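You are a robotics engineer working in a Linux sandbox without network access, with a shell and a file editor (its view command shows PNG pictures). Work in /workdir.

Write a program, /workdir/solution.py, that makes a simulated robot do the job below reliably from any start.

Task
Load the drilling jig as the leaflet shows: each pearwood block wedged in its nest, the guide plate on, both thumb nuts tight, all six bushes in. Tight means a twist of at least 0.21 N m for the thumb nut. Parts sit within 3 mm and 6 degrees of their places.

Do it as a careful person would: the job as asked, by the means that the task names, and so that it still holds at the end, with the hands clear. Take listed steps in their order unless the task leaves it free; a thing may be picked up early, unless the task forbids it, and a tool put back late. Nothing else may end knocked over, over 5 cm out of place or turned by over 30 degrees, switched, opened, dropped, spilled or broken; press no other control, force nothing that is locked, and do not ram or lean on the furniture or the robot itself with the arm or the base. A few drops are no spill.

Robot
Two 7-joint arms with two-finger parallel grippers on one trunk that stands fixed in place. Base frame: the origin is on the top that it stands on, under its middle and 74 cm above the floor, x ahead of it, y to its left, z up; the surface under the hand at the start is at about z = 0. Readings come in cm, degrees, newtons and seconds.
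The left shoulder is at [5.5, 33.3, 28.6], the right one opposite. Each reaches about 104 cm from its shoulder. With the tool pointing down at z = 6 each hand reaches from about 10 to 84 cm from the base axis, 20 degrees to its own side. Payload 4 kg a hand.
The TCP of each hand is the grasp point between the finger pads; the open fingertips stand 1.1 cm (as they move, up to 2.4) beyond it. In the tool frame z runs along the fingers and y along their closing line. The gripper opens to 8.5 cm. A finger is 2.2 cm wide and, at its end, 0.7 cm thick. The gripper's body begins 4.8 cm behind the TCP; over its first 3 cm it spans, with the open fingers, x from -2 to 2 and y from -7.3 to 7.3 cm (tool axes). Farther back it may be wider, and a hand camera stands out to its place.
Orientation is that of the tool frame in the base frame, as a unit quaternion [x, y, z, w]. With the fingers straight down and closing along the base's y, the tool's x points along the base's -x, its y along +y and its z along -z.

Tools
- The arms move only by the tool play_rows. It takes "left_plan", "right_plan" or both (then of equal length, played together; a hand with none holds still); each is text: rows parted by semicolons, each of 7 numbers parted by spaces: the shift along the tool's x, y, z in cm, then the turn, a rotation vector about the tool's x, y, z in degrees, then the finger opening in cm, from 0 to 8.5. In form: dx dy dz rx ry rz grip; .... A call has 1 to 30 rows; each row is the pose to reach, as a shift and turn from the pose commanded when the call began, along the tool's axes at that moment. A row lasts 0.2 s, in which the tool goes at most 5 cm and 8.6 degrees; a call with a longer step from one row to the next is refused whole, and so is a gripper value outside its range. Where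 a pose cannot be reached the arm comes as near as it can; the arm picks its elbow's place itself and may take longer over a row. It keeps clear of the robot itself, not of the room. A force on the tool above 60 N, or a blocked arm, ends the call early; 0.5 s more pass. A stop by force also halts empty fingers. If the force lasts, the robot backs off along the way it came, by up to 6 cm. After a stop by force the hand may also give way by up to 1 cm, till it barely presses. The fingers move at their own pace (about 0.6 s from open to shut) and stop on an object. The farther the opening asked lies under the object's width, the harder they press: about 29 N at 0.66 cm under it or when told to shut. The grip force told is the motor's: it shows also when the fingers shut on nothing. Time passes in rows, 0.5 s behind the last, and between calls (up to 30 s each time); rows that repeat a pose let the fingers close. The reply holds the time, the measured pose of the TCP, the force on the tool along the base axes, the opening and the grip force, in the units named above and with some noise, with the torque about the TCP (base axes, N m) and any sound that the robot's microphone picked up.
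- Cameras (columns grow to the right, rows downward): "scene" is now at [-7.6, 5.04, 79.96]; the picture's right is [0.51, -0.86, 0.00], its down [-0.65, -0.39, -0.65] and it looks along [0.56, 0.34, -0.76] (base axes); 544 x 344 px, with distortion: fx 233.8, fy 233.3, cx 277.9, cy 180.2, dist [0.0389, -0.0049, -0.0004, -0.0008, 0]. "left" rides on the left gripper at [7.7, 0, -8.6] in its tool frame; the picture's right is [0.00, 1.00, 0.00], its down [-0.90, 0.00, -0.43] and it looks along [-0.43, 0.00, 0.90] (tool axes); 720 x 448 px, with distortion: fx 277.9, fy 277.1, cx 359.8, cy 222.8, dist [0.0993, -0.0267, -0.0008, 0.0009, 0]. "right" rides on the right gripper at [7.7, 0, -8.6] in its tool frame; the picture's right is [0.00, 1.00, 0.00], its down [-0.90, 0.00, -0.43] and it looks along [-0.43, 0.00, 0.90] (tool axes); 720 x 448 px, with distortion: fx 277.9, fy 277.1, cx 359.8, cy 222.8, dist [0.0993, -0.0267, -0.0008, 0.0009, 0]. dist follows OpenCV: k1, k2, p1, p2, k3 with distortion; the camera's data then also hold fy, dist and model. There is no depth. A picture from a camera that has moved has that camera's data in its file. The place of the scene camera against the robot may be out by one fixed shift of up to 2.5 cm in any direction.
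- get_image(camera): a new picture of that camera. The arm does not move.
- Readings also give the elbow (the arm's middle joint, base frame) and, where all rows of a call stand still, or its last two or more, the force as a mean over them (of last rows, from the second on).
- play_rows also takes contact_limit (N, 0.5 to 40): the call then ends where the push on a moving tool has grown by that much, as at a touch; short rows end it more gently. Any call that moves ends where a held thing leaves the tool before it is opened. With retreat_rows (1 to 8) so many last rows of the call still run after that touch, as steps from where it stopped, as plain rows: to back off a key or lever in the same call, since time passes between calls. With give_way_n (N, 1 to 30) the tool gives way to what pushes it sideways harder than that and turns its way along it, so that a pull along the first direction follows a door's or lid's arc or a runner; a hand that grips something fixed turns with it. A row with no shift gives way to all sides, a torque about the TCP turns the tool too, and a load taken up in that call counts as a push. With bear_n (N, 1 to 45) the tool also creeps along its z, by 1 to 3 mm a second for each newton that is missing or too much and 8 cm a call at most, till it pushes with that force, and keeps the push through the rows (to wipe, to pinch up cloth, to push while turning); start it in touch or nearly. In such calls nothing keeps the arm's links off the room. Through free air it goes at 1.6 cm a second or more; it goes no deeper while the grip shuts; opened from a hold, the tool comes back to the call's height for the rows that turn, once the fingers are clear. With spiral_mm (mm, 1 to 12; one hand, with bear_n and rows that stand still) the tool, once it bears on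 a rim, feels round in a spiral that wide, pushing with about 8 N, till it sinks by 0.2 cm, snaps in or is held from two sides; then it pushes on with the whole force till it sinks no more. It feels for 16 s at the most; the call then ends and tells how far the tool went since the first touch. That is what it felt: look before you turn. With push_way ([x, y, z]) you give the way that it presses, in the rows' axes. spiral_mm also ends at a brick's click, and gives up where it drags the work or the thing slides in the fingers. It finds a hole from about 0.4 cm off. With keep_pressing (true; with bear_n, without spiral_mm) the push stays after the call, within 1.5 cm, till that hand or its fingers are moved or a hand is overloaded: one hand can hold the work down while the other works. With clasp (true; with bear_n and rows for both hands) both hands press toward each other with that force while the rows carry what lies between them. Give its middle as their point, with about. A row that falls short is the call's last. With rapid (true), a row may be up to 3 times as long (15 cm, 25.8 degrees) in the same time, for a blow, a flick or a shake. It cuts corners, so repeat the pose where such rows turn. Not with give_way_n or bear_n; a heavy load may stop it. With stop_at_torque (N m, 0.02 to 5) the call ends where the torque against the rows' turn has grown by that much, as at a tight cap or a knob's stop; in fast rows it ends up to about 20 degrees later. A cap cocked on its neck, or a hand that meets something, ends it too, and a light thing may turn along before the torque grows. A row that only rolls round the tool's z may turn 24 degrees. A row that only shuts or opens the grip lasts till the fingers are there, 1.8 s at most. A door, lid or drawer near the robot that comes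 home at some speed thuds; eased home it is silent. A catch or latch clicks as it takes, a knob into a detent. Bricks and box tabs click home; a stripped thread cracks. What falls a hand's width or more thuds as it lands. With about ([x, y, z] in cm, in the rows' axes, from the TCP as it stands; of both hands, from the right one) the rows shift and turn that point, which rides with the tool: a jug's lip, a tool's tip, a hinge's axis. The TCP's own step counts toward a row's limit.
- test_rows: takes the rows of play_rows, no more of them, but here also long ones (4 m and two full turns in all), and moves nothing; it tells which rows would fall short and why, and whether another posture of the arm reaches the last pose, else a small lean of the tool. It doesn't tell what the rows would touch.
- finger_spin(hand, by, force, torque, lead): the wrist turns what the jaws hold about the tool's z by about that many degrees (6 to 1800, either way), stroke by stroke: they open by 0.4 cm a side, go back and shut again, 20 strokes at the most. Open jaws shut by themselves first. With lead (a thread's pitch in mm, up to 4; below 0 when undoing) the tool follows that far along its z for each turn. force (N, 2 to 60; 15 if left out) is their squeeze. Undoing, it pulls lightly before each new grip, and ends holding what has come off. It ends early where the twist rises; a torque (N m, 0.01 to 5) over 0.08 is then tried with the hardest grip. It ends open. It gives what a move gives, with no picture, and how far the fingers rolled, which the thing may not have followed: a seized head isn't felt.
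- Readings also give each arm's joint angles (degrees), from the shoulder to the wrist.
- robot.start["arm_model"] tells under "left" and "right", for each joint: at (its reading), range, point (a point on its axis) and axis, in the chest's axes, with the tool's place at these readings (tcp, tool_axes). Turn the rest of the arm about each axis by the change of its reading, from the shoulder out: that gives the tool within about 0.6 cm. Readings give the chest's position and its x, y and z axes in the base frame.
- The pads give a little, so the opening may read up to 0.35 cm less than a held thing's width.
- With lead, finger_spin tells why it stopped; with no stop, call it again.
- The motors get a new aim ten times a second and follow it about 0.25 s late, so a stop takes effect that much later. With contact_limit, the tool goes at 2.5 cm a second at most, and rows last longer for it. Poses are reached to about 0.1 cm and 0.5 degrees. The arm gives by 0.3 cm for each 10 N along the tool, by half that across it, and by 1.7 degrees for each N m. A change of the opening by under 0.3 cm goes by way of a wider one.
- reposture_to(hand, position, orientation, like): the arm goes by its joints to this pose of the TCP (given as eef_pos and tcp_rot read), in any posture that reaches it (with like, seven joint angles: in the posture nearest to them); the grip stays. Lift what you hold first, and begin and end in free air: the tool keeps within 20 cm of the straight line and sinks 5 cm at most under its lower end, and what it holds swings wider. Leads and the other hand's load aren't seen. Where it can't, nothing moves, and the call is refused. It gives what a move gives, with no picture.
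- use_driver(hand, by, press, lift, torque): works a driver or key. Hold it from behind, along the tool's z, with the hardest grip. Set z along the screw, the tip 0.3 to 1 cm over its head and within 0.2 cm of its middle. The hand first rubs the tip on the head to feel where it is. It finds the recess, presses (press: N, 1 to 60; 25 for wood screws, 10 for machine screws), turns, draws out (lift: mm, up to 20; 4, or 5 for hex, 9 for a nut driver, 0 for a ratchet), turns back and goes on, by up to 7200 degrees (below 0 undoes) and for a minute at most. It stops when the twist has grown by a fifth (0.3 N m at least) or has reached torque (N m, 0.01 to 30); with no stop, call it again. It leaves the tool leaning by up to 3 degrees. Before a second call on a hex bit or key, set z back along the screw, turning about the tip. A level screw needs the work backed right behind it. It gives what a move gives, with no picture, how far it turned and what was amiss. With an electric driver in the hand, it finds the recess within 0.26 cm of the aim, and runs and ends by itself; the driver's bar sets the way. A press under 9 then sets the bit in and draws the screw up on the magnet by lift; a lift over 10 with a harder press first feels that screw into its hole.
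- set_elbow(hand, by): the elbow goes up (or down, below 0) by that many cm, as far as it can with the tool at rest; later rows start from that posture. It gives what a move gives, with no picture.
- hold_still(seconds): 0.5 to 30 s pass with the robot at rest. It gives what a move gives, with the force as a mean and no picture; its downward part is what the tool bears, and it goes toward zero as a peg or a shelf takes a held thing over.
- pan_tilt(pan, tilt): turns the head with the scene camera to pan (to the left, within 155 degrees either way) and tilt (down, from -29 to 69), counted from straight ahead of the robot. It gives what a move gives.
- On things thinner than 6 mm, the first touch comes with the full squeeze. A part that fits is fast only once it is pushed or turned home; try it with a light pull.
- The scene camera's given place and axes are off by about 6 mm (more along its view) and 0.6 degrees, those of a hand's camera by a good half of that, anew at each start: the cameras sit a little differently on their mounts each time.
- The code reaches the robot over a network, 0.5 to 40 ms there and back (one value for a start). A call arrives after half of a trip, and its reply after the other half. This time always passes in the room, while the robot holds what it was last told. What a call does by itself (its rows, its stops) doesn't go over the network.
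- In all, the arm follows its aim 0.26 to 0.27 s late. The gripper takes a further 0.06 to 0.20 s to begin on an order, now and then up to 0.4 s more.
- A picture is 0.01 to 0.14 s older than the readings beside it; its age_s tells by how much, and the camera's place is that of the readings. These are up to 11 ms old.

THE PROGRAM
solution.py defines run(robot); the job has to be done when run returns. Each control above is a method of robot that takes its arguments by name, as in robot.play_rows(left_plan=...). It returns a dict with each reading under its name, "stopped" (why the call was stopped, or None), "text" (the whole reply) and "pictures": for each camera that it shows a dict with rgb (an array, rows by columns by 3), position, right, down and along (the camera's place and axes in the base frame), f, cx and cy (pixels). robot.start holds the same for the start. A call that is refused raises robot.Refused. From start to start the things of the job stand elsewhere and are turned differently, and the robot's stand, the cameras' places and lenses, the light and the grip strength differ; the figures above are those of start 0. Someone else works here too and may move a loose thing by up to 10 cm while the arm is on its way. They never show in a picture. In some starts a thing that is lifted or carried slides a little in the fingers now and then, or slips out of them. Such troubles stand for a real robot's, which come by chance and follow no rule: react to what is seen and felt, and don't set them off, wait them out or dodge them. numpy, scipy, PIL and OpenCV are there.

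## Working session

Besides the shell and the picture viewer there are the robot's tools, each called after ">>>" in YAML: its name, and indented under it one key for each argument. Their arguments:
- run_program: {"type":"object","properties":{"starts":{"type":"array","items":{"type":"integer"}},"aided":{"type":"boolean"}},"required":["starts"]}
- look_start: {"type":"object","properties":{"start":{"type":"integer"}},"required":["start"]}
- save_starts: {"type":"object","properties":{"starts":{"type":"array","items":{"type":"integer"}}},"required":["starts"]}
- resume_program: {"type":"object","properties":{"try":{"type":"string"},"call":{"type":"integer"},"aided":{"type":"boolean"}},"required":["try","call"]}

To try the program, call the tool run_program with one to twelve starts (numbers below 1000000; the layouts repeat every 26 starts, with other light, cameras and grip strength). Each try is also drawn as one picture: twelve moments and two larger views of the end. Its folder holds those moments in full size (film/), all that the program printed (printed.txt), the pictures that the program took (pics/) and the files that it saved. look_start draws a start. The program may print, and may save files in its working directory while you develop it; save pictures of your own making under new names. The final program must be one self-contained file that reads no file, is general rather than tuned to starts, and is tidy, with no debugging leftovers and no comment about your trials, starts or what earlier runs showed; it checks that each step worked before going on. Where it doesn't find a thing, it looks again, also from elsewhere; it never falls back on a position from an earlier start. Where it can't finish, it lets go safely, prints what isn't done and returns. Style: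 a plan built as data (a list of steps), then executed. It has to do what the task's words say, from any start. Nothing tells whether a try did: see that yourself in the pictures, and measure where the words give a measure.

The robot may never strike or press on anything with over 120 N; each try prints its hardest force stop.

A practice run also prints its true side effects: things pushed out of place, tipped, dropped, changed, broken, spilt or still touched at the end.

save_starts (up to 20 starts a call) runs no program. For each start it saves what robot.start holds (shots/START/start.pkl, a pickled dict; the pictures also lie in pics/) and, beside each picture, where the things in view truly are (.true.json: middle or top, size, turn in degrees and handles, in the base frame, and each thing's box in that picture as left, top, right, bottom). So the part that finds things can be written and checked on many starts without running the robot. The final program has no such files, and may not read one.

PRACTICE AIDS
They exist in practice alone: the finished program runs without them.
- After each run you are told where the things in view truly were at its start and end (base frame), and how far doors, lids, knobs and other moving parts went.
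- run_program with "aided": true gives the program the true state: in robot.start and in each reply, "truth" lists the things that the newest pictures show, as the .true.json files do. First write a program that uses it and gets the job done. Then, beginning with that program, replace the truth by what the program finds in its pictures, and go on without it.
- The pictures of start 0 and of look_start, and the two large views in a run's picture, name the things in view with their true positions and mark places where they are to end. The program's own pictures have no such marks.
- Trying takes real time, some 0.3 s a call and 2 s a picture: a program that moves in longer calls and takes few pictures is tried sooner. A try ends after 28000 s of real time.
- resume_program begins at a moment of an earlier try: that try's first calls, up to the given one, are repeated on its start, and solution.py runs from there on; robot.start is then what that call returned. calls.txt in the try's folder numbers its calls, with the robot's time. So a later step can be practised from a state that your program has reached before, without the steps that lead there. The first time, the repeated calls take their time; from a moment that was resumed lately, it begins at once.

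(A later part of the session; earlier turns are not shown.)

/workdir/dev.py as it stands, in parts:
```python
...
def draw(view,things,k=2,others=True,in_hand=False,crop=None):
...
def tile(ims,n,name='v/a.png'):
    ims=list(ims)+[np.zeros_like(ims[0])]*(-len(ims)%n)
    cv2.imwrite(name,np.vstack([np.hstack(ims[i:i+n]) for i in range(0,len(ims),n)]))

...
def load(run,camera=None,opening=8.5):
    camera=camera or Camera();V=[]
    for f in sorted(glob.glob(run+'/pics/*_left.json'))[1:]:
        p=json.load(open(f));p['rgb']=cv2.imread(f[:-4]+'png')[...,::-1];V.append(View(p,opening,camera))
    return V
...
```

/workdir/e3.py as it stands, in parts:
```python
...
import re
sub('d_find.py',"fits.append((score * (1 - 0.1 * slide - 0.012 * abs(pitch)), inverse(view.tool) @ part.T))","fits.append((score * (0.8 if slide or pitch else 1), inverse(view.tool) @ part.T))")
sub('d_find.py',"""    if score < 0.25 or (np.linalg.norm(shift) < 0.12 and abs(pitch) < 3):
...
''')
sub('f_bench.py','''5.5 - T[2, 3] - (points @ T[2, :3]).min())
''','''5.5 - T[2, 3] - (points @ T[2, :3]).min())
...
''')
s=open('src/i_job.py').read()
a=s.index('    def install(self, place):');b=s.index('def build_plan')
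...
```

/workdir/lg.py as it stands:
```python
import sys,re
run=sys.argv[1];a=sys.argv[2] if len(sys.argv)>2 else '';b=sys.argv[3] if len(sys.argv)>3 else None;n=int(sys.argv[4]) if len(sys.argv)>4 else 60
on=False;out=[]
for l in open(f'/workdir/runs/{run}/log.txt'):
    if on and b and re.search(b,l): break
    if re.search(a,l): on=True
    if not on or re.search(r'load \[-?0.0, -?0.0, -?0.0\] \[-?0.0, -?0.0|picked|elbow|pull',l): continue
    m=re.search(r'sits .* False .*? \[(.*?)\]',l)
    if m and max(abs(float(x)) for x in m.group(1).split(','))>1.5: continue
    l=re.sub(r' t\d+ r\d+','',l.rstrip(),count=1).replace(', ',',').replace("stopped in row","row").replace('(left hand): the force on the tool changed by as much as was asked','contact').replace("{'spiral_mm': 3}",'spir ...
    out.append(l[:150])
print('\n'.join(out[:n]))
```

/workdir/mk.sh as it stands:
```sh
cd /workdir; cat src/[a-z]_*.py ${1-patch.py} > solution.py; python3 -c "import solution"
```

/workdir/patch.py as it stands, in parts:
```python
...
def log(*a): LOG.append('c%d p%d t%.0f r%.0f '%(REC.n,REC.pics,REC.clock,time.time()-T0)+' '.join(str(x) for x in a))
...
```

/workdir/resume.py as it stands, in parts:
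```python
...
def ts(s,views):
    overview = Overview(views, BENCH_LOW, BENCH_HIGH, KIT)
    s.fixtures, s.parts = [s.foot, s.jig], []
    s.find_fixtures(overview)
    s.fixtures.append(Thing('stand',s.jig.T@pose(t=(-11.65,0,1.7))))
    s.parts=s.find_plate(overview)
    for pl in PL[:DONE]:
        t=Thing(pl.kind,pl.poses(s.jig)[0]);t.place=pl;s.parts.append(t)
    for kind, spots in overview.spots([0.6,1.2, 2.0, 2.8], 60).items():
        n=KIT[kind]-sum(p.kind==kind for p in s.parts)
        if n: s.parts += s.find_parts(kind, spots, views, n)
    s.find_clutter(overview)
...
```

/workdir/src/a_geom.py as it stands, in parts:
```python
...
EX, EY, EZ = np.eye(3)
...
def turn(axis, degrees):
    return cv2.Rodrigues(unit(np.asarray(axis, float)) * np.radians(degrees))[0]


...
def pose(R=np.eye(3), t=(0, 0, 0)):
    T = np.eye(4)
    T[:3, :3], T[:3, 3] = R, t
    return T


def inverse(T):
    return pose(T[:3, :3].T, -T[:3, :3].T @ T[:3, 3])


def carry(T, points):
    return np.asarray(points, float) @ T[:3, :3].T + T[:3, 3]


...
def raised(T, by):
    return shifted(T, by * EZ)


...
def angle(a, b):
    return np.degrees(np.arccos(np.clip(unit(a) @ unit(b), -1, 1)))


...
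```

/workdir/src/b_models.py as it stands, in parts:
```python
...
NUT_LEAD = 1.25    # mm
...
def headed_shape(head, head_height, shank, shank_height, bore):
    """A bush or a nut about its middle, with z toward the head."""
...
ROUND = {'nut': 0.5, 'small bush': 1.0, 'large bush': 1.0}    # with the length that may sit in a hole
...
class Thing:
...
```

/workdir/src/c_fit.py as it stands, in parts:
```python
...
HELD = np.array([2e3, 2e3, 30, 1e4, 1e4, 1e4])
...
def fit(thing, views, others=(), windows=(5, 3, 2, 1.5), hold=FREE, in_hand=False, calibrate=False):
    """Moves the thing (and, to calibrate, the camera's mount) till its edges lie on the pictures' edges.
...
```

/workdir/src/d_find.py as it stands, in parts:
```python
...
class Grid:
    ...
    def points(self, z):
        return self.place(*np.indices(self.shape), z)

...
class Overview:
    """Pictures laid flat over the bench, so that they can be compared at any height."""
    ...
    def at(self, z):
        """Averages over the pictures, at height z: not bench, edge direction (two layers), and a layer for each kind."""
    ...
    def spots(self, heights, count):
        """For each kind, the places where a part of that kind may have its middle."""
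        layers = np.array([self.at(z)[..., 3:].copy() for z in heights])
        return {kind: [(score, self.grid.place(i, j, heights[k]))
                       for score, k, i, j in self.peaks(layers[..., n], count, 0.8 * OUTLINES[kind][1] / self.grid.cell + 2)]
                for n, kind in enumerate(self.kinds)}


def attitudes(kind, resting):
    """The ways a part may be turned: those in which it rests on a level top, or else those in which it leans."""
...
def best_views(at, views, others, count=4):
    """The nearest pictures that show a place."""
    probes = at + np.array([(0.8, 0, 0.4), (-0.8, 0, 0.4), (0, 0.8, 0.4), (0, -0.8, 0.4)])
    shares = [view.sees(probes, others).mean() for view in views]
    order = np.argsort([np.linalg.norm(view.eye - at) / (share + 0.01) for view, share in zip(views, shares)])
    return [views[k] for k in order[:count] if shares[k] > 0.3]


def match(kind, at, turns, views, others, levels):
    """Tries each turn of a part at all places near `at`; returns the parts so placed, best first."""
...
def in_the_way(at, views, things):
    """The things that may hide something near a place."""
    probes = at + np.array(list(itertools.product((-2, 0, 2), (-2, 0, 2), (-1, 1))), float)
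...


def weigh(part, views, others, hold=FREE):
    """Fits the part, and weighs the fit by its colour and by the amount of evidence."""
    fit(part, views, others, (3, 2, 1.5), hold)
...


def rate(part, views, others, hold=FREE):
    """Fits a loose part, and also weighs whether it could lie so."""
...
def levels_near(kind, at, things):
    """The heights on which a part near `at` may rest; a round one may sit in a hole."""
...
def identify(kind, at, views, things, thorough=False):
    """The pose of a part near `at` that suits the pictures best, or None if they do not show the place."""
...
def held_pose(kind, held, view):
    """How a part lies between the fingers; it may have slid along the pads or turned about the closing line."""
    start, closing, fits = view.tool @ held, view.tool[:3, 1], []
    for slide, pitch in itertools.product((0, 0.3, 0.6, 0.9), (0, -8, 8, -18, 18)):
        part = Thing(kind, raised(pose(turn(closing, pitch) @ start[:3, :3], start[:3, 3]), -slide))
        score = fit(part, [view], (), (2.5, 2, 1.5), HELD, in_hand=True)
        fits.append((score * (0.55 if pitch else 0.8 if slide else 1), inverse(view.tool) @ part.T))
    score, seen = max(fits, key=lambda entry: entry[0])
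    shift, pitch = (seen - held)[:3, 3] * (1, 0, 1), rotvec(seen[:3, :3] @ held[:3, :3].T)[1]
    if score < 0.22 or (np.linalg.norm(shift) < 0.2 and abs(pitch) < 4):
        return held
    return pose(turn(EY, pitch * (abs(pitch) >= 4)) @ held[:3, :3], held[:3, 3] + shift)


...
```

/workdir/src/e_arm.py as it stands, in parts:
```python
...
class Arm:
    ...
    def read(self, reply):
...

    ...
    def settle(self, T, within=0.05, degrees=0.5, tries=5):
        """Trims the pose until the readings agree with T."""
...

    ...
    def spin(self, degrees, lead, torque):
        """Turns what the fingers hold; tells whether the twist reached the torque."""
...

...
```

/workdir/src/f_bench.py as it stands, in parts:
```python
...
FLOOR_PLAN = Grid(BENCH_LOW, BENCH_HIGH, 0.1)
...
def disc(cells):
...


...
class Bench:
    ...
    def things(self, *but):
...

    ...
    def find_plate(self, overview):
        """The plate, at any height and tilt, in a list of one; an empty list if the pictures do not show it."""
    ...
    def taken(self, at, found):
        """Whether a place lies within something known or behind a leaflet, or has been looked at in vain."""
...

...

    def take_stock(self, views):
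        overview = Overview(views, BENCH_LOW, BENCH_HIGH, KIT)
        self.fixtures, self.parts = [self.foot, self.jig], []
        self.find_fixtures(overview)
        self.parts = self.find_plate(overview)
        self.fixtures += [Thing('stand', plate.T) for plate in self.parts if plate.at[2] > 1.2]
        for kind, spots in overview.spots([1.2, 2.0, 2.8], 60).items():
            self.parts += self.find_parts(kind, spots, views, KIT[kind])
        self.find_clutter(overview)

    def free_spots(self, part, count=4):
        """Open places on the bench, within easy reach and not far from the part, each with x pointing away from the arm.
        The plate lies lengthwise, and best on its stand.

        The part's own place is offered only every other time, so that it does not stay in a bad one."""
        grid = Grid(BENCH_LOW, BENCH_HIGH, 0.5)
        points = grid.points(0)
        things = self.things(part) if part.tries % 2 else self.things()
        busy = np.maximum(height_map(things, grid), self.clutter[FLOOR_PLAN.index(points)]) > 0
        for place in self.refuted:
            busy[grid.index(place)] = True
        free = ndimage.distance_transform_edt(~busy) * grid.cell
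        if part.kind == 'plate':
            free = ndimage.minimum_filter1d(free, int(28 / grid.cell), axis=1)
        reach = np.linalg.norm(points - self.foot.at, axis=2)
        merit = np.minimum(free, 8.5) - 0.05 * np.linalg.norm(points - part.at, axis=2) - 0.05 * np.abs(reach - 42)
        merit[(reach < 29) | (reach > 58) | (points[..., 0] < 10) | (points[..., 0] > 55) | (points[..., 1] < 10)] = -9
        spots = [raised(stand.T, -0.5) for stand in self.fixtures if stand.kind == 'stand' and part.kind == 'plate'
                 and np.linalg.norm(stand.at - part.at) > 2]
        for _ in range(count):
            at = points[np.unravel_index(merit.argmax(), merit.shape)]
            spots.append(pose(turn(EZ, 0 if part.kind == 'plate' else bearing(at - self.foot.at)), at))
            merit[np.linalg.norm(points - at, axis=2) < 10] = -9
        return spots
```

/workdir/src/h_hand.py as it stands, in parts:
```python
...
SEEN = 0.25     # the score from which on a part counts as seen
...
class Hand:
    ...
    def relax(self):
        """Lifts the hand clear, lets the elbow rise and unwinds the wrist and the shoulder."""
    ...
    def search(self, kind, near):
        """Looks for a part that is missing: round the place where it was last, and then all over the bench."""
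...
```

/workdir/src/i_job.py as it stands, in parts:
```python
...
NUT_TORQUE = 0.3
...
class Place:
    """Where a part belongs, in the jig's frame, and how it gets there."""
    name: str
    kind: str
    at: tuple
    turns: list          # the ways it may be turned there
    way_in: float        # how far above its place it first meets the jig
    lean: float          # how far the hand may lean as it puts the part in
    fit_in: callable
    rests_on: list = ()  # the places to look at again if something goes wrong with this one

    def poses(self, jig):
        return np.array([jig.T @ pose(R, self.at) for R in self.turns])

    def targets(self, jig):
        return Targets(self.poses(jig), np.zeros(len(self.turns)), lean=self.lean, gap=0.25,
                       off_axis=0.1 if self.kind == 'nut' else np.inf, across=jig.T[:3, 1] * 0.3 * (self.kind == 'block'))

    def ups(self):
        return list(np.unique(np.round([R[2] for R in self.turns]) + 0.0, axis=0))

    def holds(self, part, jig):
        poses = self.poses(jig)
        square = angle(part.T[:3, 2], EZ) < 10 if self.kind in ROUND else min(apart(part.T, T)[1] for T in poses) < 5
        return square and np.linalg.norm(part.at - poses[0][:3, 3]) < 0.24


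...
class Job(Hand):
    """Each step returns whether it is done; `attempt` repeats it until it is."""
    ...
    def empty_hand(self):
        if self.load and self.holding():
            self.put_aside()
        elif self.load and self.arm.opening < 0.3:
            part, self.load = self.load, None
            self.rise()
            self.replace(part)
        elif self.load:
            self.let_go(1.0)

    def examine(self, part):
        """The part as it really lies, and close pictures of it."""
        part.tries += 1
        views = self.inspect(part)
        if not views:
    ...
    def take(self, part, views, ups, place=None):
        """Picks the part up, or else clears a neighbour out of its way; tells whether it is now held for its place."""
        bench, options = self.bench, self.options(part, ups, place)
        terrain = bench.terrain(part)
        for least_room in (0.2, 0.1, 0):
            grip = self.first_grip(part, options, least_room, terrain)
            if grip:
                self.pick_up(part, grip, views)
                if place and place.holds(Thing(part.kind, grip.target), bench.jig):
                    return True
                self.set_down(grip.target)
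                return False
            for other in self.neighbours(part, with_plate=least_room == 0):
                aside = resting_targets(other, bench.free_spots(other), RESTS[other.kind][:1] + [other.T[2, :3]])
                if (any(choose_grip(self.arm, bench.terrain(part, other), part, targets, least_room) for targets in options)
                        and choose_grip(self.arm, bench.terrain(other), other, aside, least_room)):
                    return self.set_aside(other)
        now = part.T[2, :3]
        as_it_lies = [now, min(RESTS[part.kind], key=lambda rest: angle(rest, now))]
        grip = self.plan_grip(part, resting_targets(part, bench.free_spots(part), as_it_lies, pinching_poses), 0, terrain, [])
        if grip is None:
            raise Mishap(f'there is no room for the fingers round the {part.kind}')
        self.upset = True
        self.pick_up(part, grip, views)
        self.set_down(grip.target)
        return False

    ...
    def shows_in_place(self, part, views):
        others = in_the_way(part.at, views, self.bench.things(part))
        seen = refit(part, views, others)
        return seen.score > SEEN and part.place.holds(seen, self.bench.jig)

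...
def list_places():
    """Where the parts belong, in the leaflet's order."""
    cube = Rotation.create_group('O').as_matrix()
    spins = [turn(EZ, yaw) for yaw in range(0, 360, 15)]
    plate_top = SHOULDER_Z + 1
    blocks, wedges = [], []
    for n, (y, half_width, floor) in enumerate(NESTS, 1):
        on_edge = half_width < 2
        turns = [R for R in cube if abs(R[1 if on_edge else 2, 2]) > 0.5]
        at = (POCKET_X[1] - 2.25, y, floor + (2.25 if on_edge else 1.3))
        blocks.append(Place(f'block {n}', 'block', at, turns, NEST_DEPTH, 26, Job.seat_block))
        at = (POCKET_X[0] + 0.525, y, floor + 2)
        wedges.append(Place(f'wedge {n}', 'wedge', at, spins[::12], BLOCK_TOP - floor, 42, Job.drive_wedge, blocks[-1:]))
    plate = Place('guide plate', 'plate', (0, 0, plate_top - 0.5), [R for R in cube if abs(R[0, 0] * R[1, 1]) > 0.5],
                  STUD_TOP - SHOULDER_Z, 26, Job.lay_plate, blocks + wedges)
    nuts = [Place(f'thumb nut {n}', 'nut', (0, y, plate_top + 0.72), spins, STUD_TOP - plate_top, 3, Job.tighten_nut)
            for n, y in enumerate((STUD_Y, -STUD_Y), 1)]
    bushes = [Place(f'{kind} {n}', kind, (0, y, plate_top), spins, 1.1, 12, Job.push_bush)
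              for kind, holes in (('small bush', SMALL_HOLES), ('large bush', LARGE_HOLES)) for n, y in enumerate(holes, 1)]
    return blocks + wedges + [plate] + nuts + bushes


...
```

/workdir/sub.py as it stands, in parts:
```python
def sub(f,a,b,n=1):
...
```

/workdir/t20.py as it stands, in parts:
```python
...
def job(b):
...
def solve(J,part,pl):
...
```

```bash
cd /workdir; cat > e1.py <<'E'
from sub import sub
sub('d_find.py','''    start, closing, fits = view.tool @ held, view.tool[:3, 1], []
    for slide, pitch in itertools.product((0, 0.3, 0.6, 0.9), (0, -8, 8, -18, 18)):
        part = Thing(kind, raised(pose(turn(closing, pitch) @ start[:3, :3], start[:3, 3]), -slide))
        score = fit(part, [view], (), (2.5, 2, 1.5), HELD, in_hand=True)
        fits.append((score * (0.55 if pitch else 0.8 if slide else 1), inverse(view.tool) @ part.T))
    score, seen = max(fits, key=lambda entry: entry[0])
''','''    pivot, fits = carry(held, 0.5 * EZ * (kind in ROUND)), []
    for slide, pitch in itertools.product((0, 0.3, 0.6, 0.9), (0, -8, 8, -18, 18, -32, 32, -48, 48)):
        R = turn(EY, pitch)
        part = Thing(kind, raised(view.tool @ pose(R, pivot - R @ pivot) @ held, -slide))
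        score = fit(part, [view], (), (2.5, 2, 1.5), HELD, in_hand=True)
        doubt = (0.55 if fits[0][0] > 0.2 else 0.7) if pitch else 0.8 if slide else 1
        fits.append((score * doubt, inverse(view.tool) @ part.T))
    score, seen = max(fits, key=lambda entry: entry[0])
''')
sub('f_bench.py','''        merit[(reach < 29) | (reach > 58) | (points[..., 0] < 10) | (points[..., 0] > 55) | (points[..., 1] < 10)] = -9
''','''        merit -= 0.5 * np.maximum(self.jig.at[1] - 24 - points[..., 1], 0)
        merit[(reach < 29) | (reach > 58) | (points[..., 0] < 10) | (points[..., 0] > 55)] = -9
''')
sub('f_bench.py','''        """Open places on the bench, within easy reach and not far from the part, each with x pointing away from the arm.
        The plate lies lengthwise, and best on its stand.
''','''        """Open places on the bench, within easy reach, not far from the part and short of the other arm's work,
        each with x pointing away from the arm. The plate lies lengthwise, and best on its stand.
''')
sub('f_bench.py','''    def take_stock(self, views):''','''    def trim_clutter(self, part):
        """The outline of unknown things is taken generously. Draws it in round a part; tells whether there was any."""
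        near = np.linalg.norm(FLOOR_PLAN.points(0)[..., :2] - part.at[:2], axis=2) < part.shape.radius + 2.5
        trimmed = np.where(near, cv2.erode(self.clutter, disc(5)), self.clutter)
        changed, self.clutter = np.any(trimmed != self.clutter), trimmed
        return changed

    def take_stock(self, views):''')
sub('i_job.py','''        now = part.T[2, :3]
        as_it_lies =''','''        if bench.trim_clutter(part):
            return self.take(part, views, ups, place)
        now = part.T[2, :3]
        as_it_lies =''')
sub('i_job.py','''off_axis=0.1 if self.kind == 'nut' else np.inf, across''','''off_axis=self.off_axis, across''')
sub('i_job.py','''    fit_in: callable
''','''    off_axis: float      # how far from the middle of the pads the part may then be held
    fit_in: callable
''')
sub('i_job.py',"NEST_DEPTH, 26, Job.seat_block","NEST_DEPTH, 26, 2, Job.seat_block")
sub('i_job.py',"floor, 42, Job.drive_wedge","floor, 42, 2, Job.drive_wedge")
sub('i_job.py',"SHOULDER_Z, 26, Job.lay_plate","SHOULDER_Z, 26, 2, Job.lay_plate")
sub('i_job.py',"plate_top, 3, Job.tighten_nut","plate_top, 3, 0.1, Job.tighten_nut")
sub('i_job.py',"1.1, 12, Job.push_bush","1.1, 12, 0.65, Job.push_bush")
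sub('i_job.py',"return seen.score > SEEN and part.place","return seen.score > 1.75 * SEEN and part.place")
sub('/workdir/resume.py',"    s.parts=s.find_plate(overview)\n","    s.parts=s.find_plate(overview) if DONE<9 else []\n")
sub('/workdir/resume.py',"t.place=pl;s.parts","t.place=pl;t.tight=True;s.parts")
sub('/workdir/resume.py',"[0.6,1.2, 2.0, 2.8]","[0.6,1.2, 2.0, 2.8]+[7.2,8]*(DONE>9)")
E
PYTHONPATH=. python3 e1.py; grep -n "^1068\|^1112\|^1113" runs/023_start17/calls.txt runs/023_start7/calls.txt | cut -c1-200; sed -n '1066,1070p' runs/023_start17/calls.txt | cut -c1-150; grep -h "grip " runs/02[23]*/log.txt | grep -o "grip [a-z ]* lean.*held \[[-0-9.]*" | awk '{print $2,$NF}' | sort | uniq -c; python3 lg.py 023_start9 '== thumb nut 1' '== small bush 1' 60
```

```text
runs/023_start17/calls.txt:1068:1068 1794.3 s get_image
runs/023_start17/calls.txt:1112:1112 1854.4 s play_rows
runs/023_start17/calls.txt:1113:1113 1855.1 s play_rows
runs/023_start7/calls.txt:1068:1068 1769.2 s play_rows
runs/023_start7/calls.txt:1112:1112 1823.3 s get_image
runs/023_start7/calls.txt:1113:1113 1829.0 s play_rows
1066 1789.4 s test_rows
1067 1794.2 s play_rows
1068 1794.3 s get_image
1069 1794.7 s test_rows
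1070 1799.7 s play_rows
     11 block [-0.0
      1 block [-0.6
      1 block [-0.9
      1 block [-1.2
     21 block [0.0
      1 block [0.3
      4 block [0.6
      4 large [-0.0
      1 large [-0.9
     12 large [0.0
      5 large [0.3
      5 nut [-0.0
     18 nut [0.0
      1 nut [0.9
      1 plate [-0.0
      1 plate [-0.3
      2 plate [0.0
      6 plate [0.3
      6 small [-0.0
      2 small [-0.3
      2 small [-0.6
      1 small [-0.9
     28 small [0.0
     12 small [0.3
      3 small [0.6
      1 small [0.9
      3 wedge [-0.0
      1 wedge [-0.3
      2 wedge [-0.6
     12 wedge [0.0
     19 wedge [0.9
c602 p123 == thumb nut 1
c609 p125 inspect nut 2 [28.22,23.23,2.55] 0.48 err [-0.08,-0.07,-0.05] tilt 0/0
c611 p125 grip nut lean 0>0 w 2.8 4.0 held [0.0,0.0,1.98] to [33.7,59.9,7.8]
c628 p127 sink [-0.01,-0.0,0.71]
c630 p127   spin False [33.72,59.9,10.21] 720.0 []
c632 p127   spin False [33.72,59.91,9.62] 720.0 []
c633 p127   spin False [33.7,59.92,9.41] 720.0 []
c635 p127   spin True [33.61,59.89,9.69] 21.0 ['stopped: the twist at the wrist rose to the torque asked for']
c636 p127   spin True [33.64,59.94,9.69] 1.0 ['stopped: the twist at the wrist rose to the torque asked for']
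c643 p129 sits thumb nut 1 True 0.66 180 [-0.04,0.02,0.01] t1 err [-0.14,-0.09,0.08] tilt 1/0
c643 p129 == thumb nut 2
c650 p131 inspect nut 2 [36.71,18.33,3.0] 0.52 err [-0.09,-0.07,0.0] tilt 0/0
c652 p131 grip nut lean 0>0 w 2.8 4.0 held [0.0,0.0,1.98] to [33.7,31.9,7.8]
c660 p132   ! go the nut is not between the fingers as it should be
c660 p132   ! install the nut is not between the fingers as it should be
c661 p132 search nut [36.69770005 18.29243914 10.3500081 ]
c682 p139 inspect nut 2 [34.34,12.33,0.75] 0.51 err [-0.06,-0.07,-0.05] tilt 0/0
c682 p139 found [34.34,12.33,0.75]
c683 p139 == thumb nut 2
c689 p141 inspect nut 2 [34.31,12.31,0.75] 0.57 err [-0.09,-0.09,-0.05] tilt 0/0
c691 p141 grip nut lean 0>0 w 2.8 4.0 held [0.9,0.0,1.98] to [45.0,10.0,0.8]
c706 p143 let go [0.05,-0.0,0.01]
c710 p143 == thumb nut 2
c717 p145 inspect nut 2 [45.13,9.93,0.75] 0.58 err [-0.07,-0.07,-0.05] tilt 0/0
c719 p145 grip nut lean 0>0 w 2.8 4.0 held [0.0,0.0,1.98] to [33.7,31.9,7.8]
c740 p147 sink [0.03,0.05,0.79]
c742 p147   spin False [33.82,31.93,10.29] 720.0 []
c744 p147   spin False [33.72,31.92,9.58] 720.0 []
c745 p147   spin False [33.76,31.93,9.32] 720.0 []
c747 p147   spin True [33.68,31.94,9.85] 1.0 ['stopped: the twist at the wrist rose to the torque asked for']
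c748 p147   spin False [33.66,31.89,9.87] 60.0 []
c751 p147   ! install the nut does not come tight
c752 p147 == thumb nut 2
c758 p149 inspect nut 2 [33.69,31.87,7.8] 0.53 err [-0.11,-0.13,0.1] tilt 0/0
c758 p149 sits thumb nut 2 True 0.53 335 [0.01,-0.02,0.03] t0 err [-0.11,-0.13,0.1] tilt 0/0
c760 p149 grip nut lean 0>0 w 2.8 4.0 held [0.0,0.0,1.98] to [33.7,31.9,7.8]
c768 p150   spin False [33.71,31.95,10.0] -790.0 []
c769 p150   spin False [33.72,31.92,10.27] -720.0 []
c770 p150   spin False [33.7,31.93,11.0] -720.0 ['stopped: it has come off its thread and is still held']
c783 p151 sink [-0.01,0.03,0.88]
c784 p151   press 6 spiral [33.7,31.92,10.54] [-0.1,0.7,0.8] ): it sank and bears again,or is held from two sides; the comm []
c785 p151   spin False [33.72,31.93,10.4] 720.0 []
c787 p151   spin False [33.72,31.94,9.43] 720.0 []
c789 p151   spin False [33.68,31.97,9.52] 720.0 []
c792 p151   spin True [33.64,31.98,9.57] 11.0 ['stopped: the twist at the wrist rose to the torque asked for']
c794 p151   spin True [33.77,31.89,9.62] 1.0 ['stopped: the twist at the wrist rose to the torque asked for']
c803 p153 sits thumb nut 2 True 0.67 180 [0.03,-0.02,0.03] t1 err [-0.1,-0.13,0.1] tilt 1/0
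```

```bash
cd /workdir; cat > e1.py <<'E'
from sub import sub
sub('i_job.py','''        part, self.load = self.load, None
        for _ in range(8):
            tight = arm.spin(720, NUT_LEAD, NUT_TORQUE)
            part.T = self.grip.target
            arm.settle(pose(arm.T[:3, :3], hand[:3, 3]), 0.1, 1)
            if tight:
                break
        part.tight = tight and arm.spin(60, NUT_LEAD, NUT_TORQUE)
        self.relax()
''','''        part, self.load, firm = self.load, None, False
        for _ in range(10):
            was_firm, firm = firm, arm.spin(60 if firm else 720, NUT_LEAD, NUT_TORQUE)
            part.T, part.tight = self.grip.target, was_firm and firm
            if part.tight:
                break
            arm.settle(pose(arm.T[:3, :3], hand[:3, 3]), 0.1, 1)
        self.relax()
''')
sub('/workdir/resume.py',"CASES={","CASES={1794:(15,['large bush 1','large bush 2','last check']),1829:(16,['large bush 2','last check']),")
E
PYTHONPATH=. python3 e1.py; cat > t29.py <<'E'
from t20 import *
cl,fx,pa,err,bench=pickle.load(open('/tmp/b_023_start7.pkl','rb'))
b=Bench(np.array([5.5,33.3,0.]));b.fixtures=[Thing(k,T) for k,T in fx];b.jig=b.fixtures[1];b.clutter=cl
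J=job(b)
for pl in J.places[:-1]:
    t=Thing(pl.kind,pl.poses(b.jig)[0]);t.place=pl;b.parts.append(t)
V=[pic('runs/023_start7',p,8.5,err,bench) for p in range(212,217)]
part=identify('large bush',np.array([32.9,11.8,1.4]),V,b.things(),True);print(part.T.round(2),part.score);b.parts.append(part)
f=b.trim_clutter;b.trim_clutter=lambda p:(print('trim'),f(p))[1]
solve(J,part,J.places[-1])
print([s[:2,3] for s in b.free_spots(part)])
E
python3 t29.py; sh mk.sh "patch.py resume.py"
```

```text
[[-9.000e-01 -1.900e-01  3.900e-01  3.292e+01]
 [ 4.300e-01 -3.300e-01  8.400e-01  1.186e+01]
 [-3.000e-02  9.200e-01  3.800e-01  1.400e+00]
 [ 0.000e+00  0.000e+00  0.000e+00  1.000e+00]] 0.34670203924179077
trim
  pick large bush hand [33.5 13.1  3.7] closing [-0.91  0.42 -0.  ] lean 2>20 w 3.0 3.7 [1.5  0.   2.21] to [45.  30.   1.5] [-0.1 -1.   0. ]
   1s
  pick large bush hand [44.9 28.4  2.9] closing [-1.    0.08 -0.  ] lean 40>50 w 3.0 4.2 [-0.3   0.    2.08] to [44.5 38.   1.1] [0. 0. 1.]
   2s
  pick large bush hand [44.5 38.   3.7] closing [-0. -1.  0.] lean 0>0 w 3.0 4.2 [0.   0.   2.61] to [33.9 37.5  7. ] [-0.  0.  1.]
   2s
[array([44.5, 38. ]), array([25. , 70.5]), array([44., 68.]), array([44.5, 48. ])]
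```

>>> resume_program:
  try: "023_start17"
  call: 1068
  aided: true

```text
start 17: the program ran to its end; ended at 2468 s after 519 calls; force stops 0; side effects: none; picture: runs/024_start17/film.png
truly, at the start (base frame, cm): pearwood block middle [22.3, 67.9, 2.3], turned 25.0 degrees; locking wedge middle [26.1, 48.5, 2.0], turned -88.0 degrees; pearwood block middle [14.3, 41.8, 1.3], turned 149.0 degrees; locking wedge middle [12.1, 71.2, 2.0], turned -3.0 degrees; pearwood block middle [39.4, 73.4, 1.3], turned 83.0 degrees; locking wedge middle [41.2, 66.4, 2.0], turned -96.0 degrees; pearwood block middle [33.2, 67.6, 2.3], turned -66.0 degrees; locking wedge middle [16.4, 65.5, 2.0], turned -31.0 degrees; guide plate middle [22.1, 46.0, 1.7], turned -90.0 degrees; small drill bush middle [16.1, 32.7, 1.1], turned -147.0 degrees; small drill bush middle [28.1, 28.6, 1.1], turned 167.0 degrees; small drill bush middle [43.6, 40.5, 1.1], turned 82.0 degrees; small drill bush middle [44.8, 26.6, 1.1], turned 172.0 degrees; large drill bush middle [16.3, 23.3, 1.1], turned 50.0 degrees; large drill bush middle [37.1, 34.4, 1.9], turned 125.0 degrees; thumb nut middle [36.7, 23.5, 3.0], turned -90.0 degrees
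truly, at the end (base frame, cm): pearwood block middle [33.0, 54.5, 3.5], turned -97.0 degrees; locking wedge middle [30.3, 37.6, 3.2], turned -90.0 degrees; pearwood block middle [33.0, 42.8, 4.4], turned 90.0 degrees; locking wedge middle [30.3, 54.5, 3.2], turned -90.0 degrees; pearwood block middle [33.1, 49.2, 4.4], turned 0.0 degrees; locking wedge middle [30.3, 49.2, 5.1], turned -90.0 degrees; pearwood block middle [33.0, 37.5, 3.5], turned -95.0 degrees; locking wedge middle [30.3, 42.8, 5.1], turned -90.0 degrees; guide plate middle [33.7, 46.0, 6.5], turned -90.0 degrees; small drill bush middle [33.8, 50.5, 7.0], turned -142.0 degrees; small drill bush middle [33.8, 44.0, 7.0], turned -177.0 degrees; small drill bush middle [33.8, 47.9, 7.0], turned 142.0 degrees; small drill bush middle [33.7, 41.6, 7.0], turned 16.0 degrees; large drill bush middle [25.0, 70.2, 1.1], turned 107.0 degrees; large drill bush middle [33.8, 54.5, 7.8], turned 161.0 degrees; thumb nut middle [33.8, 32.0, 7.7], turned -98.0 degrees
large bush 1: stopped in row 2 (left hand): the force on the tool changed by as much as was asked; the commanded pose now lies on the row's line, as far along as the tool got
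large bush 1: stopped in row 3 (left hand): the force on the tool changed by as much as was asked; the commanded pose now lies on the row's line, as far along as the tool got
large bush 1: stopped in row 4 (left hand): the force on the tool changed by as much as was asked; the commanded pose now lies on the row's line, as far along as the tool got
large bush 1: stopped in row 3 (left hand): the force on the tool changed by as much as was asked; the commanded pose now lies on the row's line, as far along as the tool got
large bush 1: a large bush is nowhere to be seen
large bush 1: stopped in row 4 (left hand): the force on the tool changed by as much as was asked; the commanded pose now lies on the row's line, as far along as the tool got
large bush 1: stopped in row 4 (left hand): the force on the tool changed by as much as was asked; the commanded pose now lies on the row's line, as far along as the tool got
large bush 1: the large bush is not between the fingers as it should be
Stopped, since large bush 1 would not go. Not done: large bush 1, large bush 2, last check
calls 518 pics 130 clock 2468 real 2059
```

```bash
cd /workdir; python3 lg.py 024_start17 'mount' 'xx' 110 | grep -v "  block\|  wedge" | cut -c1-135
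```

```text
c81 p31 mount [0.14,0.49,-0.09] [0.19,-0.02,0.32] jig [33.82,46.08,-0.0] -0.0
c81 p31   jig [33.8,46.1,-0.0] t0 0.66
c81 p31   nut board [29.6,21.1,-0.0] t0 0.7
c81 p31   slot board [26.6,83.9,0.0] t0 0.53
c81 p31   leaflet [47.2,51.5,0.0] t0 0.31
c81 p31   stand [22.2,46.1,1.7] t0 0.0
c81 p31   plate [33.8,46.1,6.5] t180 0.0
c81 p31   nut [33.8,60.1,7.8] t0 0.0
c81 p31   nut [33.8,32.1,7.8] t0 0.0
c81 p31   small bush [33.8,50.5,7.1] t0 0.0
c81 p31   small bush [33.8,48.0,7.0] t0 0.0
c81 p31   small bush [33.8,44.1,7.0] t0 0.0
c81 p31   small bush [33.8,41.6,7.0] t0 0.0
c81 p31   large bush [16.3,23.4,1.1] t0 0.55
c81 p31   large bush [36.5,60.4,1.5] t90 0.18
c83 p31 == large bush 1
c91 p33 inspect large bush 2 [16.29,23.39,1.1] 0.43 err [-0.01,0.09,0.0] tilt 0/0
c93 p33 grip large bush lean 20>20 w 3.0 4.2 held [0.3,-0.0,2.1] to [47.5,22.5,1.1]
c111 p35 let go [0.09,0.02,-0.04]
c115 p35 == large bush 1
c122 p37 inspect large bush 2 [47.62,22.53,1.18] 0.48 err [0.02,0.13,0.08] tilt 2/0
c124 p37 grip large bush lean 2>0 w 3.0 4.2 held [0.0,0.0,2.61] to [33.8,54.6,7.1]
c136 p38   ! go row 2 contact,as far along as th
c136 p38   ! install row 2 contact,as far along as th
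c136 p38 put aside
c143 p40 let go [-8.88,15.89,-5.78]
c146 p40 == large bush 1
c152 p42 inspect large bush 2 [24.95,70.37,1.1] 0.46 err [0.05,0.07,0.0] tilt 0/0
c154 p42 grip large bush lean 0>0 w 3.0 4.2 held [-0.0,0.0,2.61] to [33.8,54.6,7.1]
c168 p43   ! go row 3 contact,as far along as th
c168 p43   ! install row 3 contact,as far along as th
c168 p43 put aside
c175 p45 let go [-8.81,15.92,-5.91]
c179 p45 == large bush 1
c186 p47 inspect large bush 2 [24.88,70.34,1.1] 0.46 err [-0.02,0.04,0.0] tilt 0/0
c188 p47 grip large bush lean 0>0 w 3.0 4.2 held [0.0,0.0,2.61] to [33.8,54.6,7.1]
c204 p48   ! go row 4 contact,as far along as th
c204 p48   ! install row 4 contact,as far along as th
c204 p48 put aside
c211 p50 let go [-8.8,15.9,-5.99]
c214 p50 == large bush 1
c221 p52 inspect large bush 2 [25.04,70.49,1.1] 0.43 err [0.04,0.09,0.0] tilt 0/0
c223 p52 grip large bush lean 0>0 w 3.0 4.2 held [0.0,0.0,2.61] to [33.8,54.6,7.1]
c238 p53   ! go row 3 contact,as far along as th
c238 p53   ! install row 3 contact,as far along as th
c238 p53 put aside
c246 p55 let go [-8.78,16.0,-5.88]
c250 p55 == large bush 1
c271 p60 inspect large bush 0 [36.49,60.37,1.5] 0.18 err [2.59,5.87,-6.4] tilt 90/55
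c271 p60 search large bush [36.4892144  60.37368068  1.49998244]
c303 p70 inspect large bush 0 [35.1,62.02,2.17] 0.28 err [1.2,7.52,-5.73] tilt 92/55
c307 p71   unreachable [30.2,61.8,11.2] [50.0,38.0,11.0,0.0,0.0,90.0] left hand would fall short: row 23,24 (row 23: joint 6,7 at its e
c308 p71   unreachable [30.2,61.8,11.2] [50.0,38.0,11.0,0.0,0.0,110.0] left hand would fall short: row 21,22,23 (row 21: joint 6,7 at i
c322 p75 inspect large bush 0 [30.2,61.77,1.49] 0.19 err [5.2,-8.63,0.39] tilt 90/0
c337 p80 inspect large bush 0 [34.54,63.13,7.21] 0.17 err [0.64,8.63,-0.69] tilt 86/55
c396 p107 inspect large bush 0 [33.67,62.23,8.02] 0.31 err [-0.23,7.73,0.12] tilt 90/55
c411 p112 inspect large bush 0 [36.43,55.6,7.09] 0.21 err [2.53,1.1,-0.81] tilt 90/55
c428 p117 inspect large bush 0 [36.05,61.21,1.1] 0.16 err [2.15,6.71,-6.8] tilt 180/55
c428 p117   ! search a large bush is nowhere to be seen
c428 p117   ! install a large bush is nowhere to be seen
c428 p117 == large bush 1
c435 p119 inspect large bush 2 [24.99,70.49,1.1] 0.45 err [-0.01,0.09,0.0] tilt 0/0
c437 p119 grip large bush lean 0>0 w 3.0 4.2 held [0.0,0.0,2.61] to [33.8,54.6,7.1]
c451 p120   ! go row 4 contact,as far along as th
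c451 p120   ! install row 4 contact,as far along as th
c451 p120 put aside
c458 p122 let go [-8.8,15.87,-5.96]
c461 p122 == large bush 1
c468 p124 inspect large bush 2 [25.04,70.44,1.1] 0.44 err [0.04,0.04,0.0] tilt 0/0
c470 p124 grip large bush lean 0>0 w 3.0 4.2 held [0.0,0.0,2.61] to [33.8,54.6,7.1]
c481 p125   ! go row 4 contact,as far along as th
c481 p125   ! install row 4 contact,as far along as th
c481 p125 put aside
c488 p127 let go [-8.85,15.83,-5.95]
c492 p127 == large bush 1
c499 p129 inspect large bush 2 [24.97,70.41,1.1] 0.43 err [0.07,0.11,0.0] tilt 0/0
c501 p129 grip large bush lean 0>0 w 3.0 4.2 held [0.0,-0.0,2.61] to [33.8,54.6,7.1]
c517 p130   ! pick_up the large bush is not between the fingers as it should be
c517 p130   ! install the large bush is not between the fingers as it should be
```

```bash
cd /workdir; cat > t30.py <<'E'
from t20 import *
cl,fx,pa,err,bench=pickle.load(open('/tmp/b_023_start17.pkl','rb'))
b=Bench(np.array([5.5,33.3,0.]));b.fixtures=[Thing(k,T) for k,T in fx];b.jig=b.fixtures[1];b.clutter=cl
J=job(b)
for pl in J.places[:-2]:
    t=Thing(pl.kind,pl.poses(b.jig)[0]);t.place=pl;b.parts.append(t)
V=[pic('runs/023_start17',p,8.5,err,bench) for p in (190,191)]
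at=J.places[-2].poses(b.jig)[0][:3,3]
part=identify('large bush',at,V,b.things(),True);print(part.at.round(2),angle(part.T[:3,2],EZ),part.score);b.parts.append(part)
solve(J,part,J.places[-2]);b.parts.remove(part)
V=[pic('runs/024_start17',p,8.5,err,bench) for p in range(61,66)]
near=np.array([36.5,60.4,1.5])
ov=Overview(V,near-15,near+15,['large bush']);sp=ov.spots(np.arange(1.2,8.5,.8),40)['large bush']
for s,a in sp[:14]:
    if b.taken(a,[]): print('taken',round(float(s),3),a.round(1));continue
    p=identify('large bush',a,V,b.things());print(round(float(s),3),a.round(1),p and (p.at.round(1),round(p.score,2)))
p=identify('large bush',at,V,b.things(),True);print(p.at.round(1),p.score)
tile([bgr(v) for v in V],2)
E
python3 t30.py
```

```text
[33.68 54.4   7.33] 14.398739745025491 0.28615331649780273
  pick large bush hand [33.8 54.7 10. ] closing [-0.5  -0.86  0.12] lean 14>0 w 3.0 4.2 [0.6  0.   2.61] to [33.8 54.6  7.1] [-0. -0.  1.]
   0s
0.319 [25.1 70.4  1.2] (array([25. , 70.5,  1.1]), np.float64(0.48))
taken 0.31 [33.9 54.4  6.8]
0.275 [28.1 69.6  8.4] (array([28.2, 69.8,  7.3]), np.float64(0.08))
0.189 [35.5 62.2  1.2] (array([34.9, 62. ,  2.3]), np.float64(0.27))
0.166 [33.7 52.2  3.6] None
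taken 0.158 [47.5 66.8  7.6]
taken 0.129 [33.3 50.2  1.2]
0.097 [31.7 52.   2.8] None
taken 0.095 [31.5 54.4  1.2]
0.094 [34.3 64.   8.4] (array([34.1, 63.1,  6.9]), np.float64(0.25))
taken 0.084 [35.7 50.8  1.2]
taken 0.083 [47.1 64.   8.4]
0.077 [30.1 68.8  7.6] (array([29.2, 67.8,  6.5]), np.float64(0.04))
0.074 [29.3 49.6  1.2] None
[33.9 54.7  7.7] 0.19547312759093424
```

```bash
cd /workdir; cat > t30.py <<'E'
from t20 import *
cl,fx,pa,err,bench=pickle.load(open('/tmp/b_023_start17.pkl','rb'))
b=Bench(np.array([5.5,33.3,0.]));b.fixtures=[Thing(k,T) for k,T in fx];b.jig=b.fixtures[1];b.clutter=cl
J=job(b)
for pl in J.places[:-2]:
    t=Thing(pl.kind,pl.poses(b.jig)[0]);t.place=pl;b.parts.append(t)
at=J.places[-2].poses(b.jig)[0][:3,3]
for ps in ((190,191),(190,191,204,205,206)):
  V=[pic('runs/023_start17',p,8.5,err,bench) for p in ps];V=best_views(at,V,b.things())
  O=in_the_way(at,V,b.things())
  R=[]
  for yaw in range(0,360,10):
    p=Thing('large bush',pose(turn(EZ,yaw)@turn(EX,53),(33.85,54.55,7.85)));s=fit(p,V,O,(4,3,2,1.5));R.append((s,p))
  s,p=max(R,key=lambda r:r[0]);T=p.T.copy();print('true',p.at.round(2),p.T[:3,2].round(2),s,'weigh',weigh(p,V,O).score,'rate',rate(p,V,O).score)
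  lv=levels_near('large bush',at,O);print(lv)
  for rest in (True,False):
    for g in match('large bush',at,attitudes('large bush',rest),V,O,lv)[:5]:
        a=(g.at.round(2),g.T[:3,2].round(2),round(g.score,3));s=weigh(Thing(g.kind,g.T),V,O).score;rate(g,V,O);print(a,'->',g.at.round(2),g.T[:3,2].round(2),round(s,2),round(g.score,2))
p=Thing('large bush',T)
tile([draw(v,[p],4,crop=(p.at,200)) for v in V],4)
E
python3 t30.py
```

```text
true [33.82 54.55  7.8 ] [-0.52 -0.64  0.57] 0.5248629755628186 weigh 0.43826658 rate 0.3076264516397882
[0.   1.2  5.7  6.05 7.05 4.7  5.05 6.05]
(array([33.79, 54.38,  6.25]), array([0., 0., 1.]), np.float64(0.395)) -> [33.58 54.47  6.27] [ 0.14 -0.08  0.99] 0.2 0.12
(array([33.79, 54.38,  7.25]), array([ 0., -0., -1.]), np.float64(0.371)) -> [33.76 54.36  7.25] [-0.1  -0.02 -0.99] 0.24 0.16
(array([32.79, 54.78,  6.45]), array([ 1., -0.,  0.]), np.float64(0.291)) -> [33.04 54.84  6.93] [0.99 0.02 0.13] 0.23 0.12
(array([33.39, 54.78,  7.25]), array([ 0.87, -0.5 ,  0.  ]), np.float64(0.286)) -> [33.44 54.69  7.22] [ 0.88 -0.46  0.09] 0.2 0.1
(array([32.99, 55.58,  6.05]), array([-1.,  0.,  0.]), np.float64(0.284)) -> [32.95 55.88  5.53] [-1.   -0.01 -0.01] 0.0 0.0
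(array([33.39, 54.38,  6.45]), array([0.17, 0.3 , 0.94]), np.float64(0.403)) -> [33.44 54.47  6.77] [0.18 0.27 0.95] 0.21 0.08
(array([33.99, 54.58,  6.45]), array([-0.3 , -0.17,  0.94]), np.float64(0.399)) -> [33.84 54.51  6.44] [-0.27 -0.15  0.95] 0.21 0.07
(array([33.59, 54.98,  6.05]), array([ 0.  , -0.34,  0.94]), np.float64(0.397)) -> [33.8  54.99  6.33] [-0.05 -0.29  0.96] 0.26 0.11
(array([33.39, 54.38,  6.25]), array([0.3 , 0.17, 0.94]), np.float64(0.395)) -> [33.48 54.19  6.32] [0.23 0.27 0.94] 0.17 0.08
(array([33.99, 54.98,  6.05]), array([-0.17, -0.3 ,  0.94]), np.float64(0.391)) -> [34.1  55.29  6.09] [-0.22 -0.47  0.86] 0.29 0.13
true [33.84 54.58  7.84] [-0.5  -0.64  0.58] 0.491452094465986 weigh 0.4209454 rate 0.30999780289437373
[0.   1.2  5.7  6.05 7.05 4.7  5.05 6.05]
(array([33.79, 54.38,  6.25]), array([0., 0., 1.]), np.float64(0.421)) -> [33.63 54.45  6.24] [ 0.09 -0.1   0.99] 0.19 0.13
(array([33.79, 54.38,  7.25]), array([ 0., -0., -1.]), np.float64(0.356)) -> [33.79 54.38  7.21] [-0.   -0.01 -1.  ] 0.17 0.1
(array([32.79, 54.78,  6.45]), array([ 1., -0.,  0.]), np.float64(0.297)) -> [32.99 54.87  6.88] [ 1.   -0.01  0.05] 0.26 0.14
(array([33.59, 54.58,  7.65]), array([0.87, 0.5 , 0.  ]), np.float64(0.286)) -> [33.55 54.48  7.78] [ 0.85  0.52 -0.07] 0.18 0.11
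(array([32.79, 53.58,  7.65]), array([-1.,  0.,  0.]), np.float64(0.286)) -> [32.95 53.55  7.89] [-1.    0.   -0.02] 0.22 0.17
(array([33.99, 54.58,  6.45]), array([-0.3 , -0.17,  0.94]), np.float64(0.429)) -> [33.84 54.54  6.55] [-0.21 -0.16  0.96] 0.21 0.06
(array([33.79, 54.58,  7.05]), array([-0.17, -0.3 ,  0.94]), np.float64(0.42)) -> [33.89 54.63  7.26] [-0.3  -0.36  0.89] 0.33 0.25
(array([34.19, 54.38,  6.05]), array([-0.34,  0.  ,  0.94]), np.float64(0.404)) -> [33.92 54.59  6.  ] [-0.14 -0.12  0.98] 0.0 0.0
(array([33.79, 54.38,  6.45]), array([0.17, 0.3 , 0.94]), np.float64(0.402)) -> [33.79 54.38  6.35] [0.16 0.3  0.94] 0.18 0.08
(array([33.39, 54.18,  6.05]), array([0.3 , 0.17, 0.94]), np.float64(0.402)) -> [33.32 54.27  5.97] [0.27 0.08 0.96] 0.24 0.16
```

View /workdir/v/a.png

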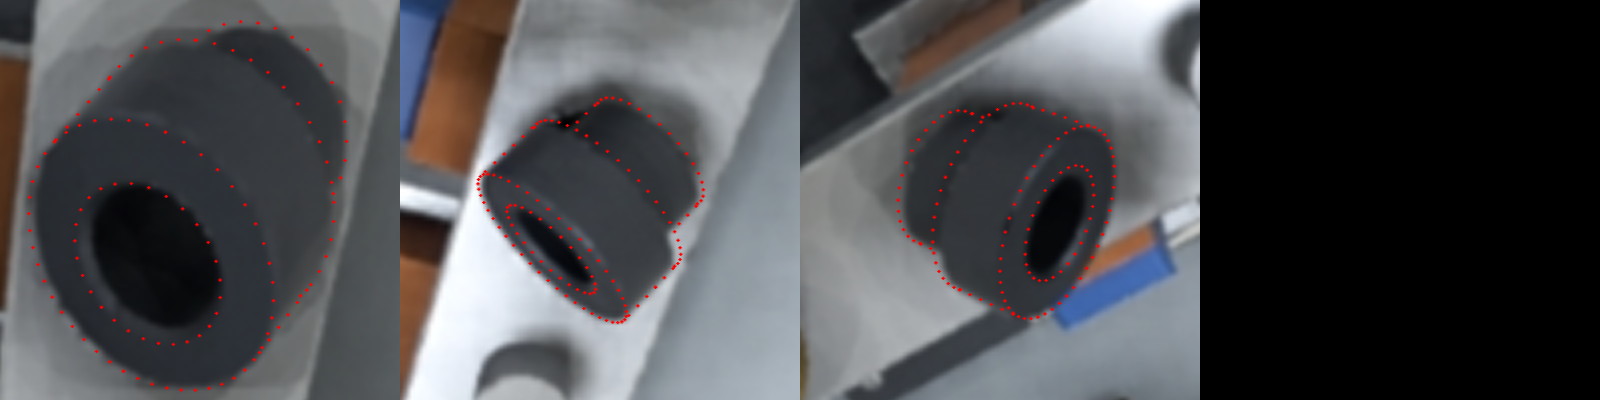

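```bash
cd /workdir; cat > t31.py <<'E'
from t20 import *
import re
# collect inspections with truth
KIND={'pearwood block':'block','locking wedge':'wedge','small drill bush':'small bush','large drill bush':'large bush','thumb nut':'nut','guide plate':'plate'}
def cases(run):
    L,H,S=pickle.load(open(run+'/rec.pkl','rb'));P=[r for n,k,r in L if n=='get_image'];err,bench=H[0][4:6]
    for l in open(run+'/log.txt'):
        m=re.search(r' p(\d+) .* inspect (\D+) (\d) (\[.*?\]) ([\d.]+) err (\[.*?\]) tilt (\d+)/(\d+)',l)
        if m and int(m.group(3)): yield m.group(2),int(m.group(1)),int(m.group(3)),np.array(eval(m.group(4))),float(m.group(5)),np.array(eval(m.group(6))),int(m.group(7)),int(m.group(8)),err,bench
if __name__=='__main__':
  import collections;D=collections.defaultdict(list)
  for run in sorted(glob.glob('runs/023_*')):
    for kind,p,n,at,s,e,t,tt,err,bench in cases(run):
        if kind not in ROUND or tt>3 or np.linalg.norm(e)>.3: continue
        V=[pic(run,q,8.5,err,bench) for q in range(p-n+1,p+1)]
        a={'small bush':(.8,1.2,.5,1.),'large bush':(1.5,1.2,1.1,1.),'nut':(1.4,1.,.9,.5)}[kind]
        for bore in {'small bush':(.17,.2,.25,.3),'large bush':(.65,.7,.75,.8,.9),'nut':(.35,.4,.45,.5)}[kind]:
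            th=Thing(kind,pose(t=at),headed_shape(*a,bore));D[kind,bore].append((fit(th,V,(),(3,2,1.5)),np.linalg.norm(th.at-at+e),abs((th.at-at+e)[2])))
  for k,v in sorted(D.items()): print(k,len(v),np.mean(v,0).round(3))
E
python3 t31.py
```

```text
('large bush', 0.65) 20 [0.54  0.128 0.078]
('large bush', 0.7) 20 [0.575 0.121 0.064]
('large bush', 0.75) 20 [0.607 0.112 0.042]
('large bush', 0.8) 20 [0.623 0.111 0.045]
('large bush', 0.9) 20 [0.578 0.129 0.077]
('nut', 0.35) 21 [0.629 0.102 0.034]
('nut', 0.4) 21 [0.675 0.102 0.033]
('nut', 0.45) 21 [0.705 0.101 0.033]
('nut', 0.5) 21 [0.656 0.102 0.034]
('small bush', 0.17) 41 [0.603 0.116 0.047]
('small bush', 0.2) 41 [0.602 0.121 0.059]
('small bush', 0.25) 41 [0.579 0.126 0.068]
('small bush', 0.3) 41 [0.537 0.124 0.066]
```

```bash
cd /workdir; cat > t32.py <<'E'
from t31 import *
import os
out=[]
for run in sorted(glob.glob('runs/017_*')+glob.glob('runs/016_*')+glob.glob('runs/023_*')):
    if not os.path.exists(run+'/rec.pkl'): continue
    txt=open(run+'/log.txt').read();fx=[]
    m=re.search(r'jig (\[.*?\]) ([-\d.]+)',txt);jig=Thing('jig',pose(turn(EZ,float(m.group(2))),eval(m.group(1))))
    m=re.search(r'nut board (\[.*?\])',txt)
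    for kind,p,n,at,s,e,t,tt,err,bench in cases(run):
        if kind=='plate' or np.linalg.norm(e)>2: continue
        odd=min(abs(tt-a) for a in (0,90,180))>6
        if odd or np.linalg.norm(e)>.33 or s<.36 or abs(t-tt)>8 and kind!='block':
            done=[x for x in re.findall(r' p(\d+) .* sits (.*?) True',txt) if int(x[0])<p-n]
            out.append((run,kind,p,n,at,at-e,s,t,tt,err,bench,jig.T,eval(m.group(1)) if m else None,{x[1] for x in done}))
pickle.dump(out,open('/tmp/odd.pkl','wb'));print(len(out))
E
python3 t32.py; cat > t33.py <<'E'
from t20 import *
O=pickle.load(open('/tmp/odd.pkl','rb'));PL=list_places();seen=set();rng=np.random.default_rng(0);bad=0;T=0;N=0
O.append(('runs/023_start17','large bush',191,2,np.array([33.8,54.58,7.05]),np.array([33.82,54.55,7.8]),0,0,54,*pickle.load(open('/tmp/b_023_start17.pkl','rb'))[3:],pose(t=(33.79,46.08,0)),None,{p.name for p in PL[:-2]}))
for run,kind,p,n,at,true,s,t,tt,err,bench,JT,nb,done in O:
    key=(run,kind,tuple(true.round(0)))
    if key in seen: continue
    seen.add(key);jig=Thing('jig',JT);things=[jig,Thing('stand',JT@pose(t=(-11.65,0,1.7)))]+([Thing('nut board',pose(t=nb))] if nb else [])
    things+=[x for x in (Thing(pl.kind,pl.poses(jig)[0]) for pl in PL if pl.name in done) if np.linalg.norm(x.at-true)>1.2]
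    V=[pic(run,q,8.5,err,bench) for q in range(p-n+1,p+1)];t0=time.process_time()
    g=identify(kind,at+(rng.uniform(-.4,.4,3) if s else 0),V,things,True);T+=time.process_time()-t0;N+=1;e=np.linalg.norm(g.at-true);dt=abs(angle(g.T[:3,2],EZ)-tt)
    if kind=='block': dt=min(dt,abs(180-angle(g.T[:3,2],EZ)-tt))
    if e>.35 or dt>10: bad+=1;print(run[5:],p,n,kind,true.round(1),'tilt',tt,'e %.2f dt %.0f s %.2f'%(e,dt,g.score))
print(bad,N,T/N)
E
python3 t33.py
```

```text
72
017_start11 33 2 wedge [25.9 57.6  1.3] tilt 60 e 0.17 dt 54 s 0.48
017_start16 65 2 block [40.1 50.3  1.7] tilt 172 e 0.39 dt 10 s 0.43
023_start17 130 5 small bush [40.9 41.3  0.8] tilt 90 e 0.47 dt 19 s 0.30
023_start17 148 5 small bush [40.7 41.6  0.8] tilt 90 e 0.25 dt 20 s 0.30
023_start17 191 2 large bush [33.8 54.6  7.8] tilt 54 e 0.54 dt 41 s 0.27
5 51 0.44052577972548995
```

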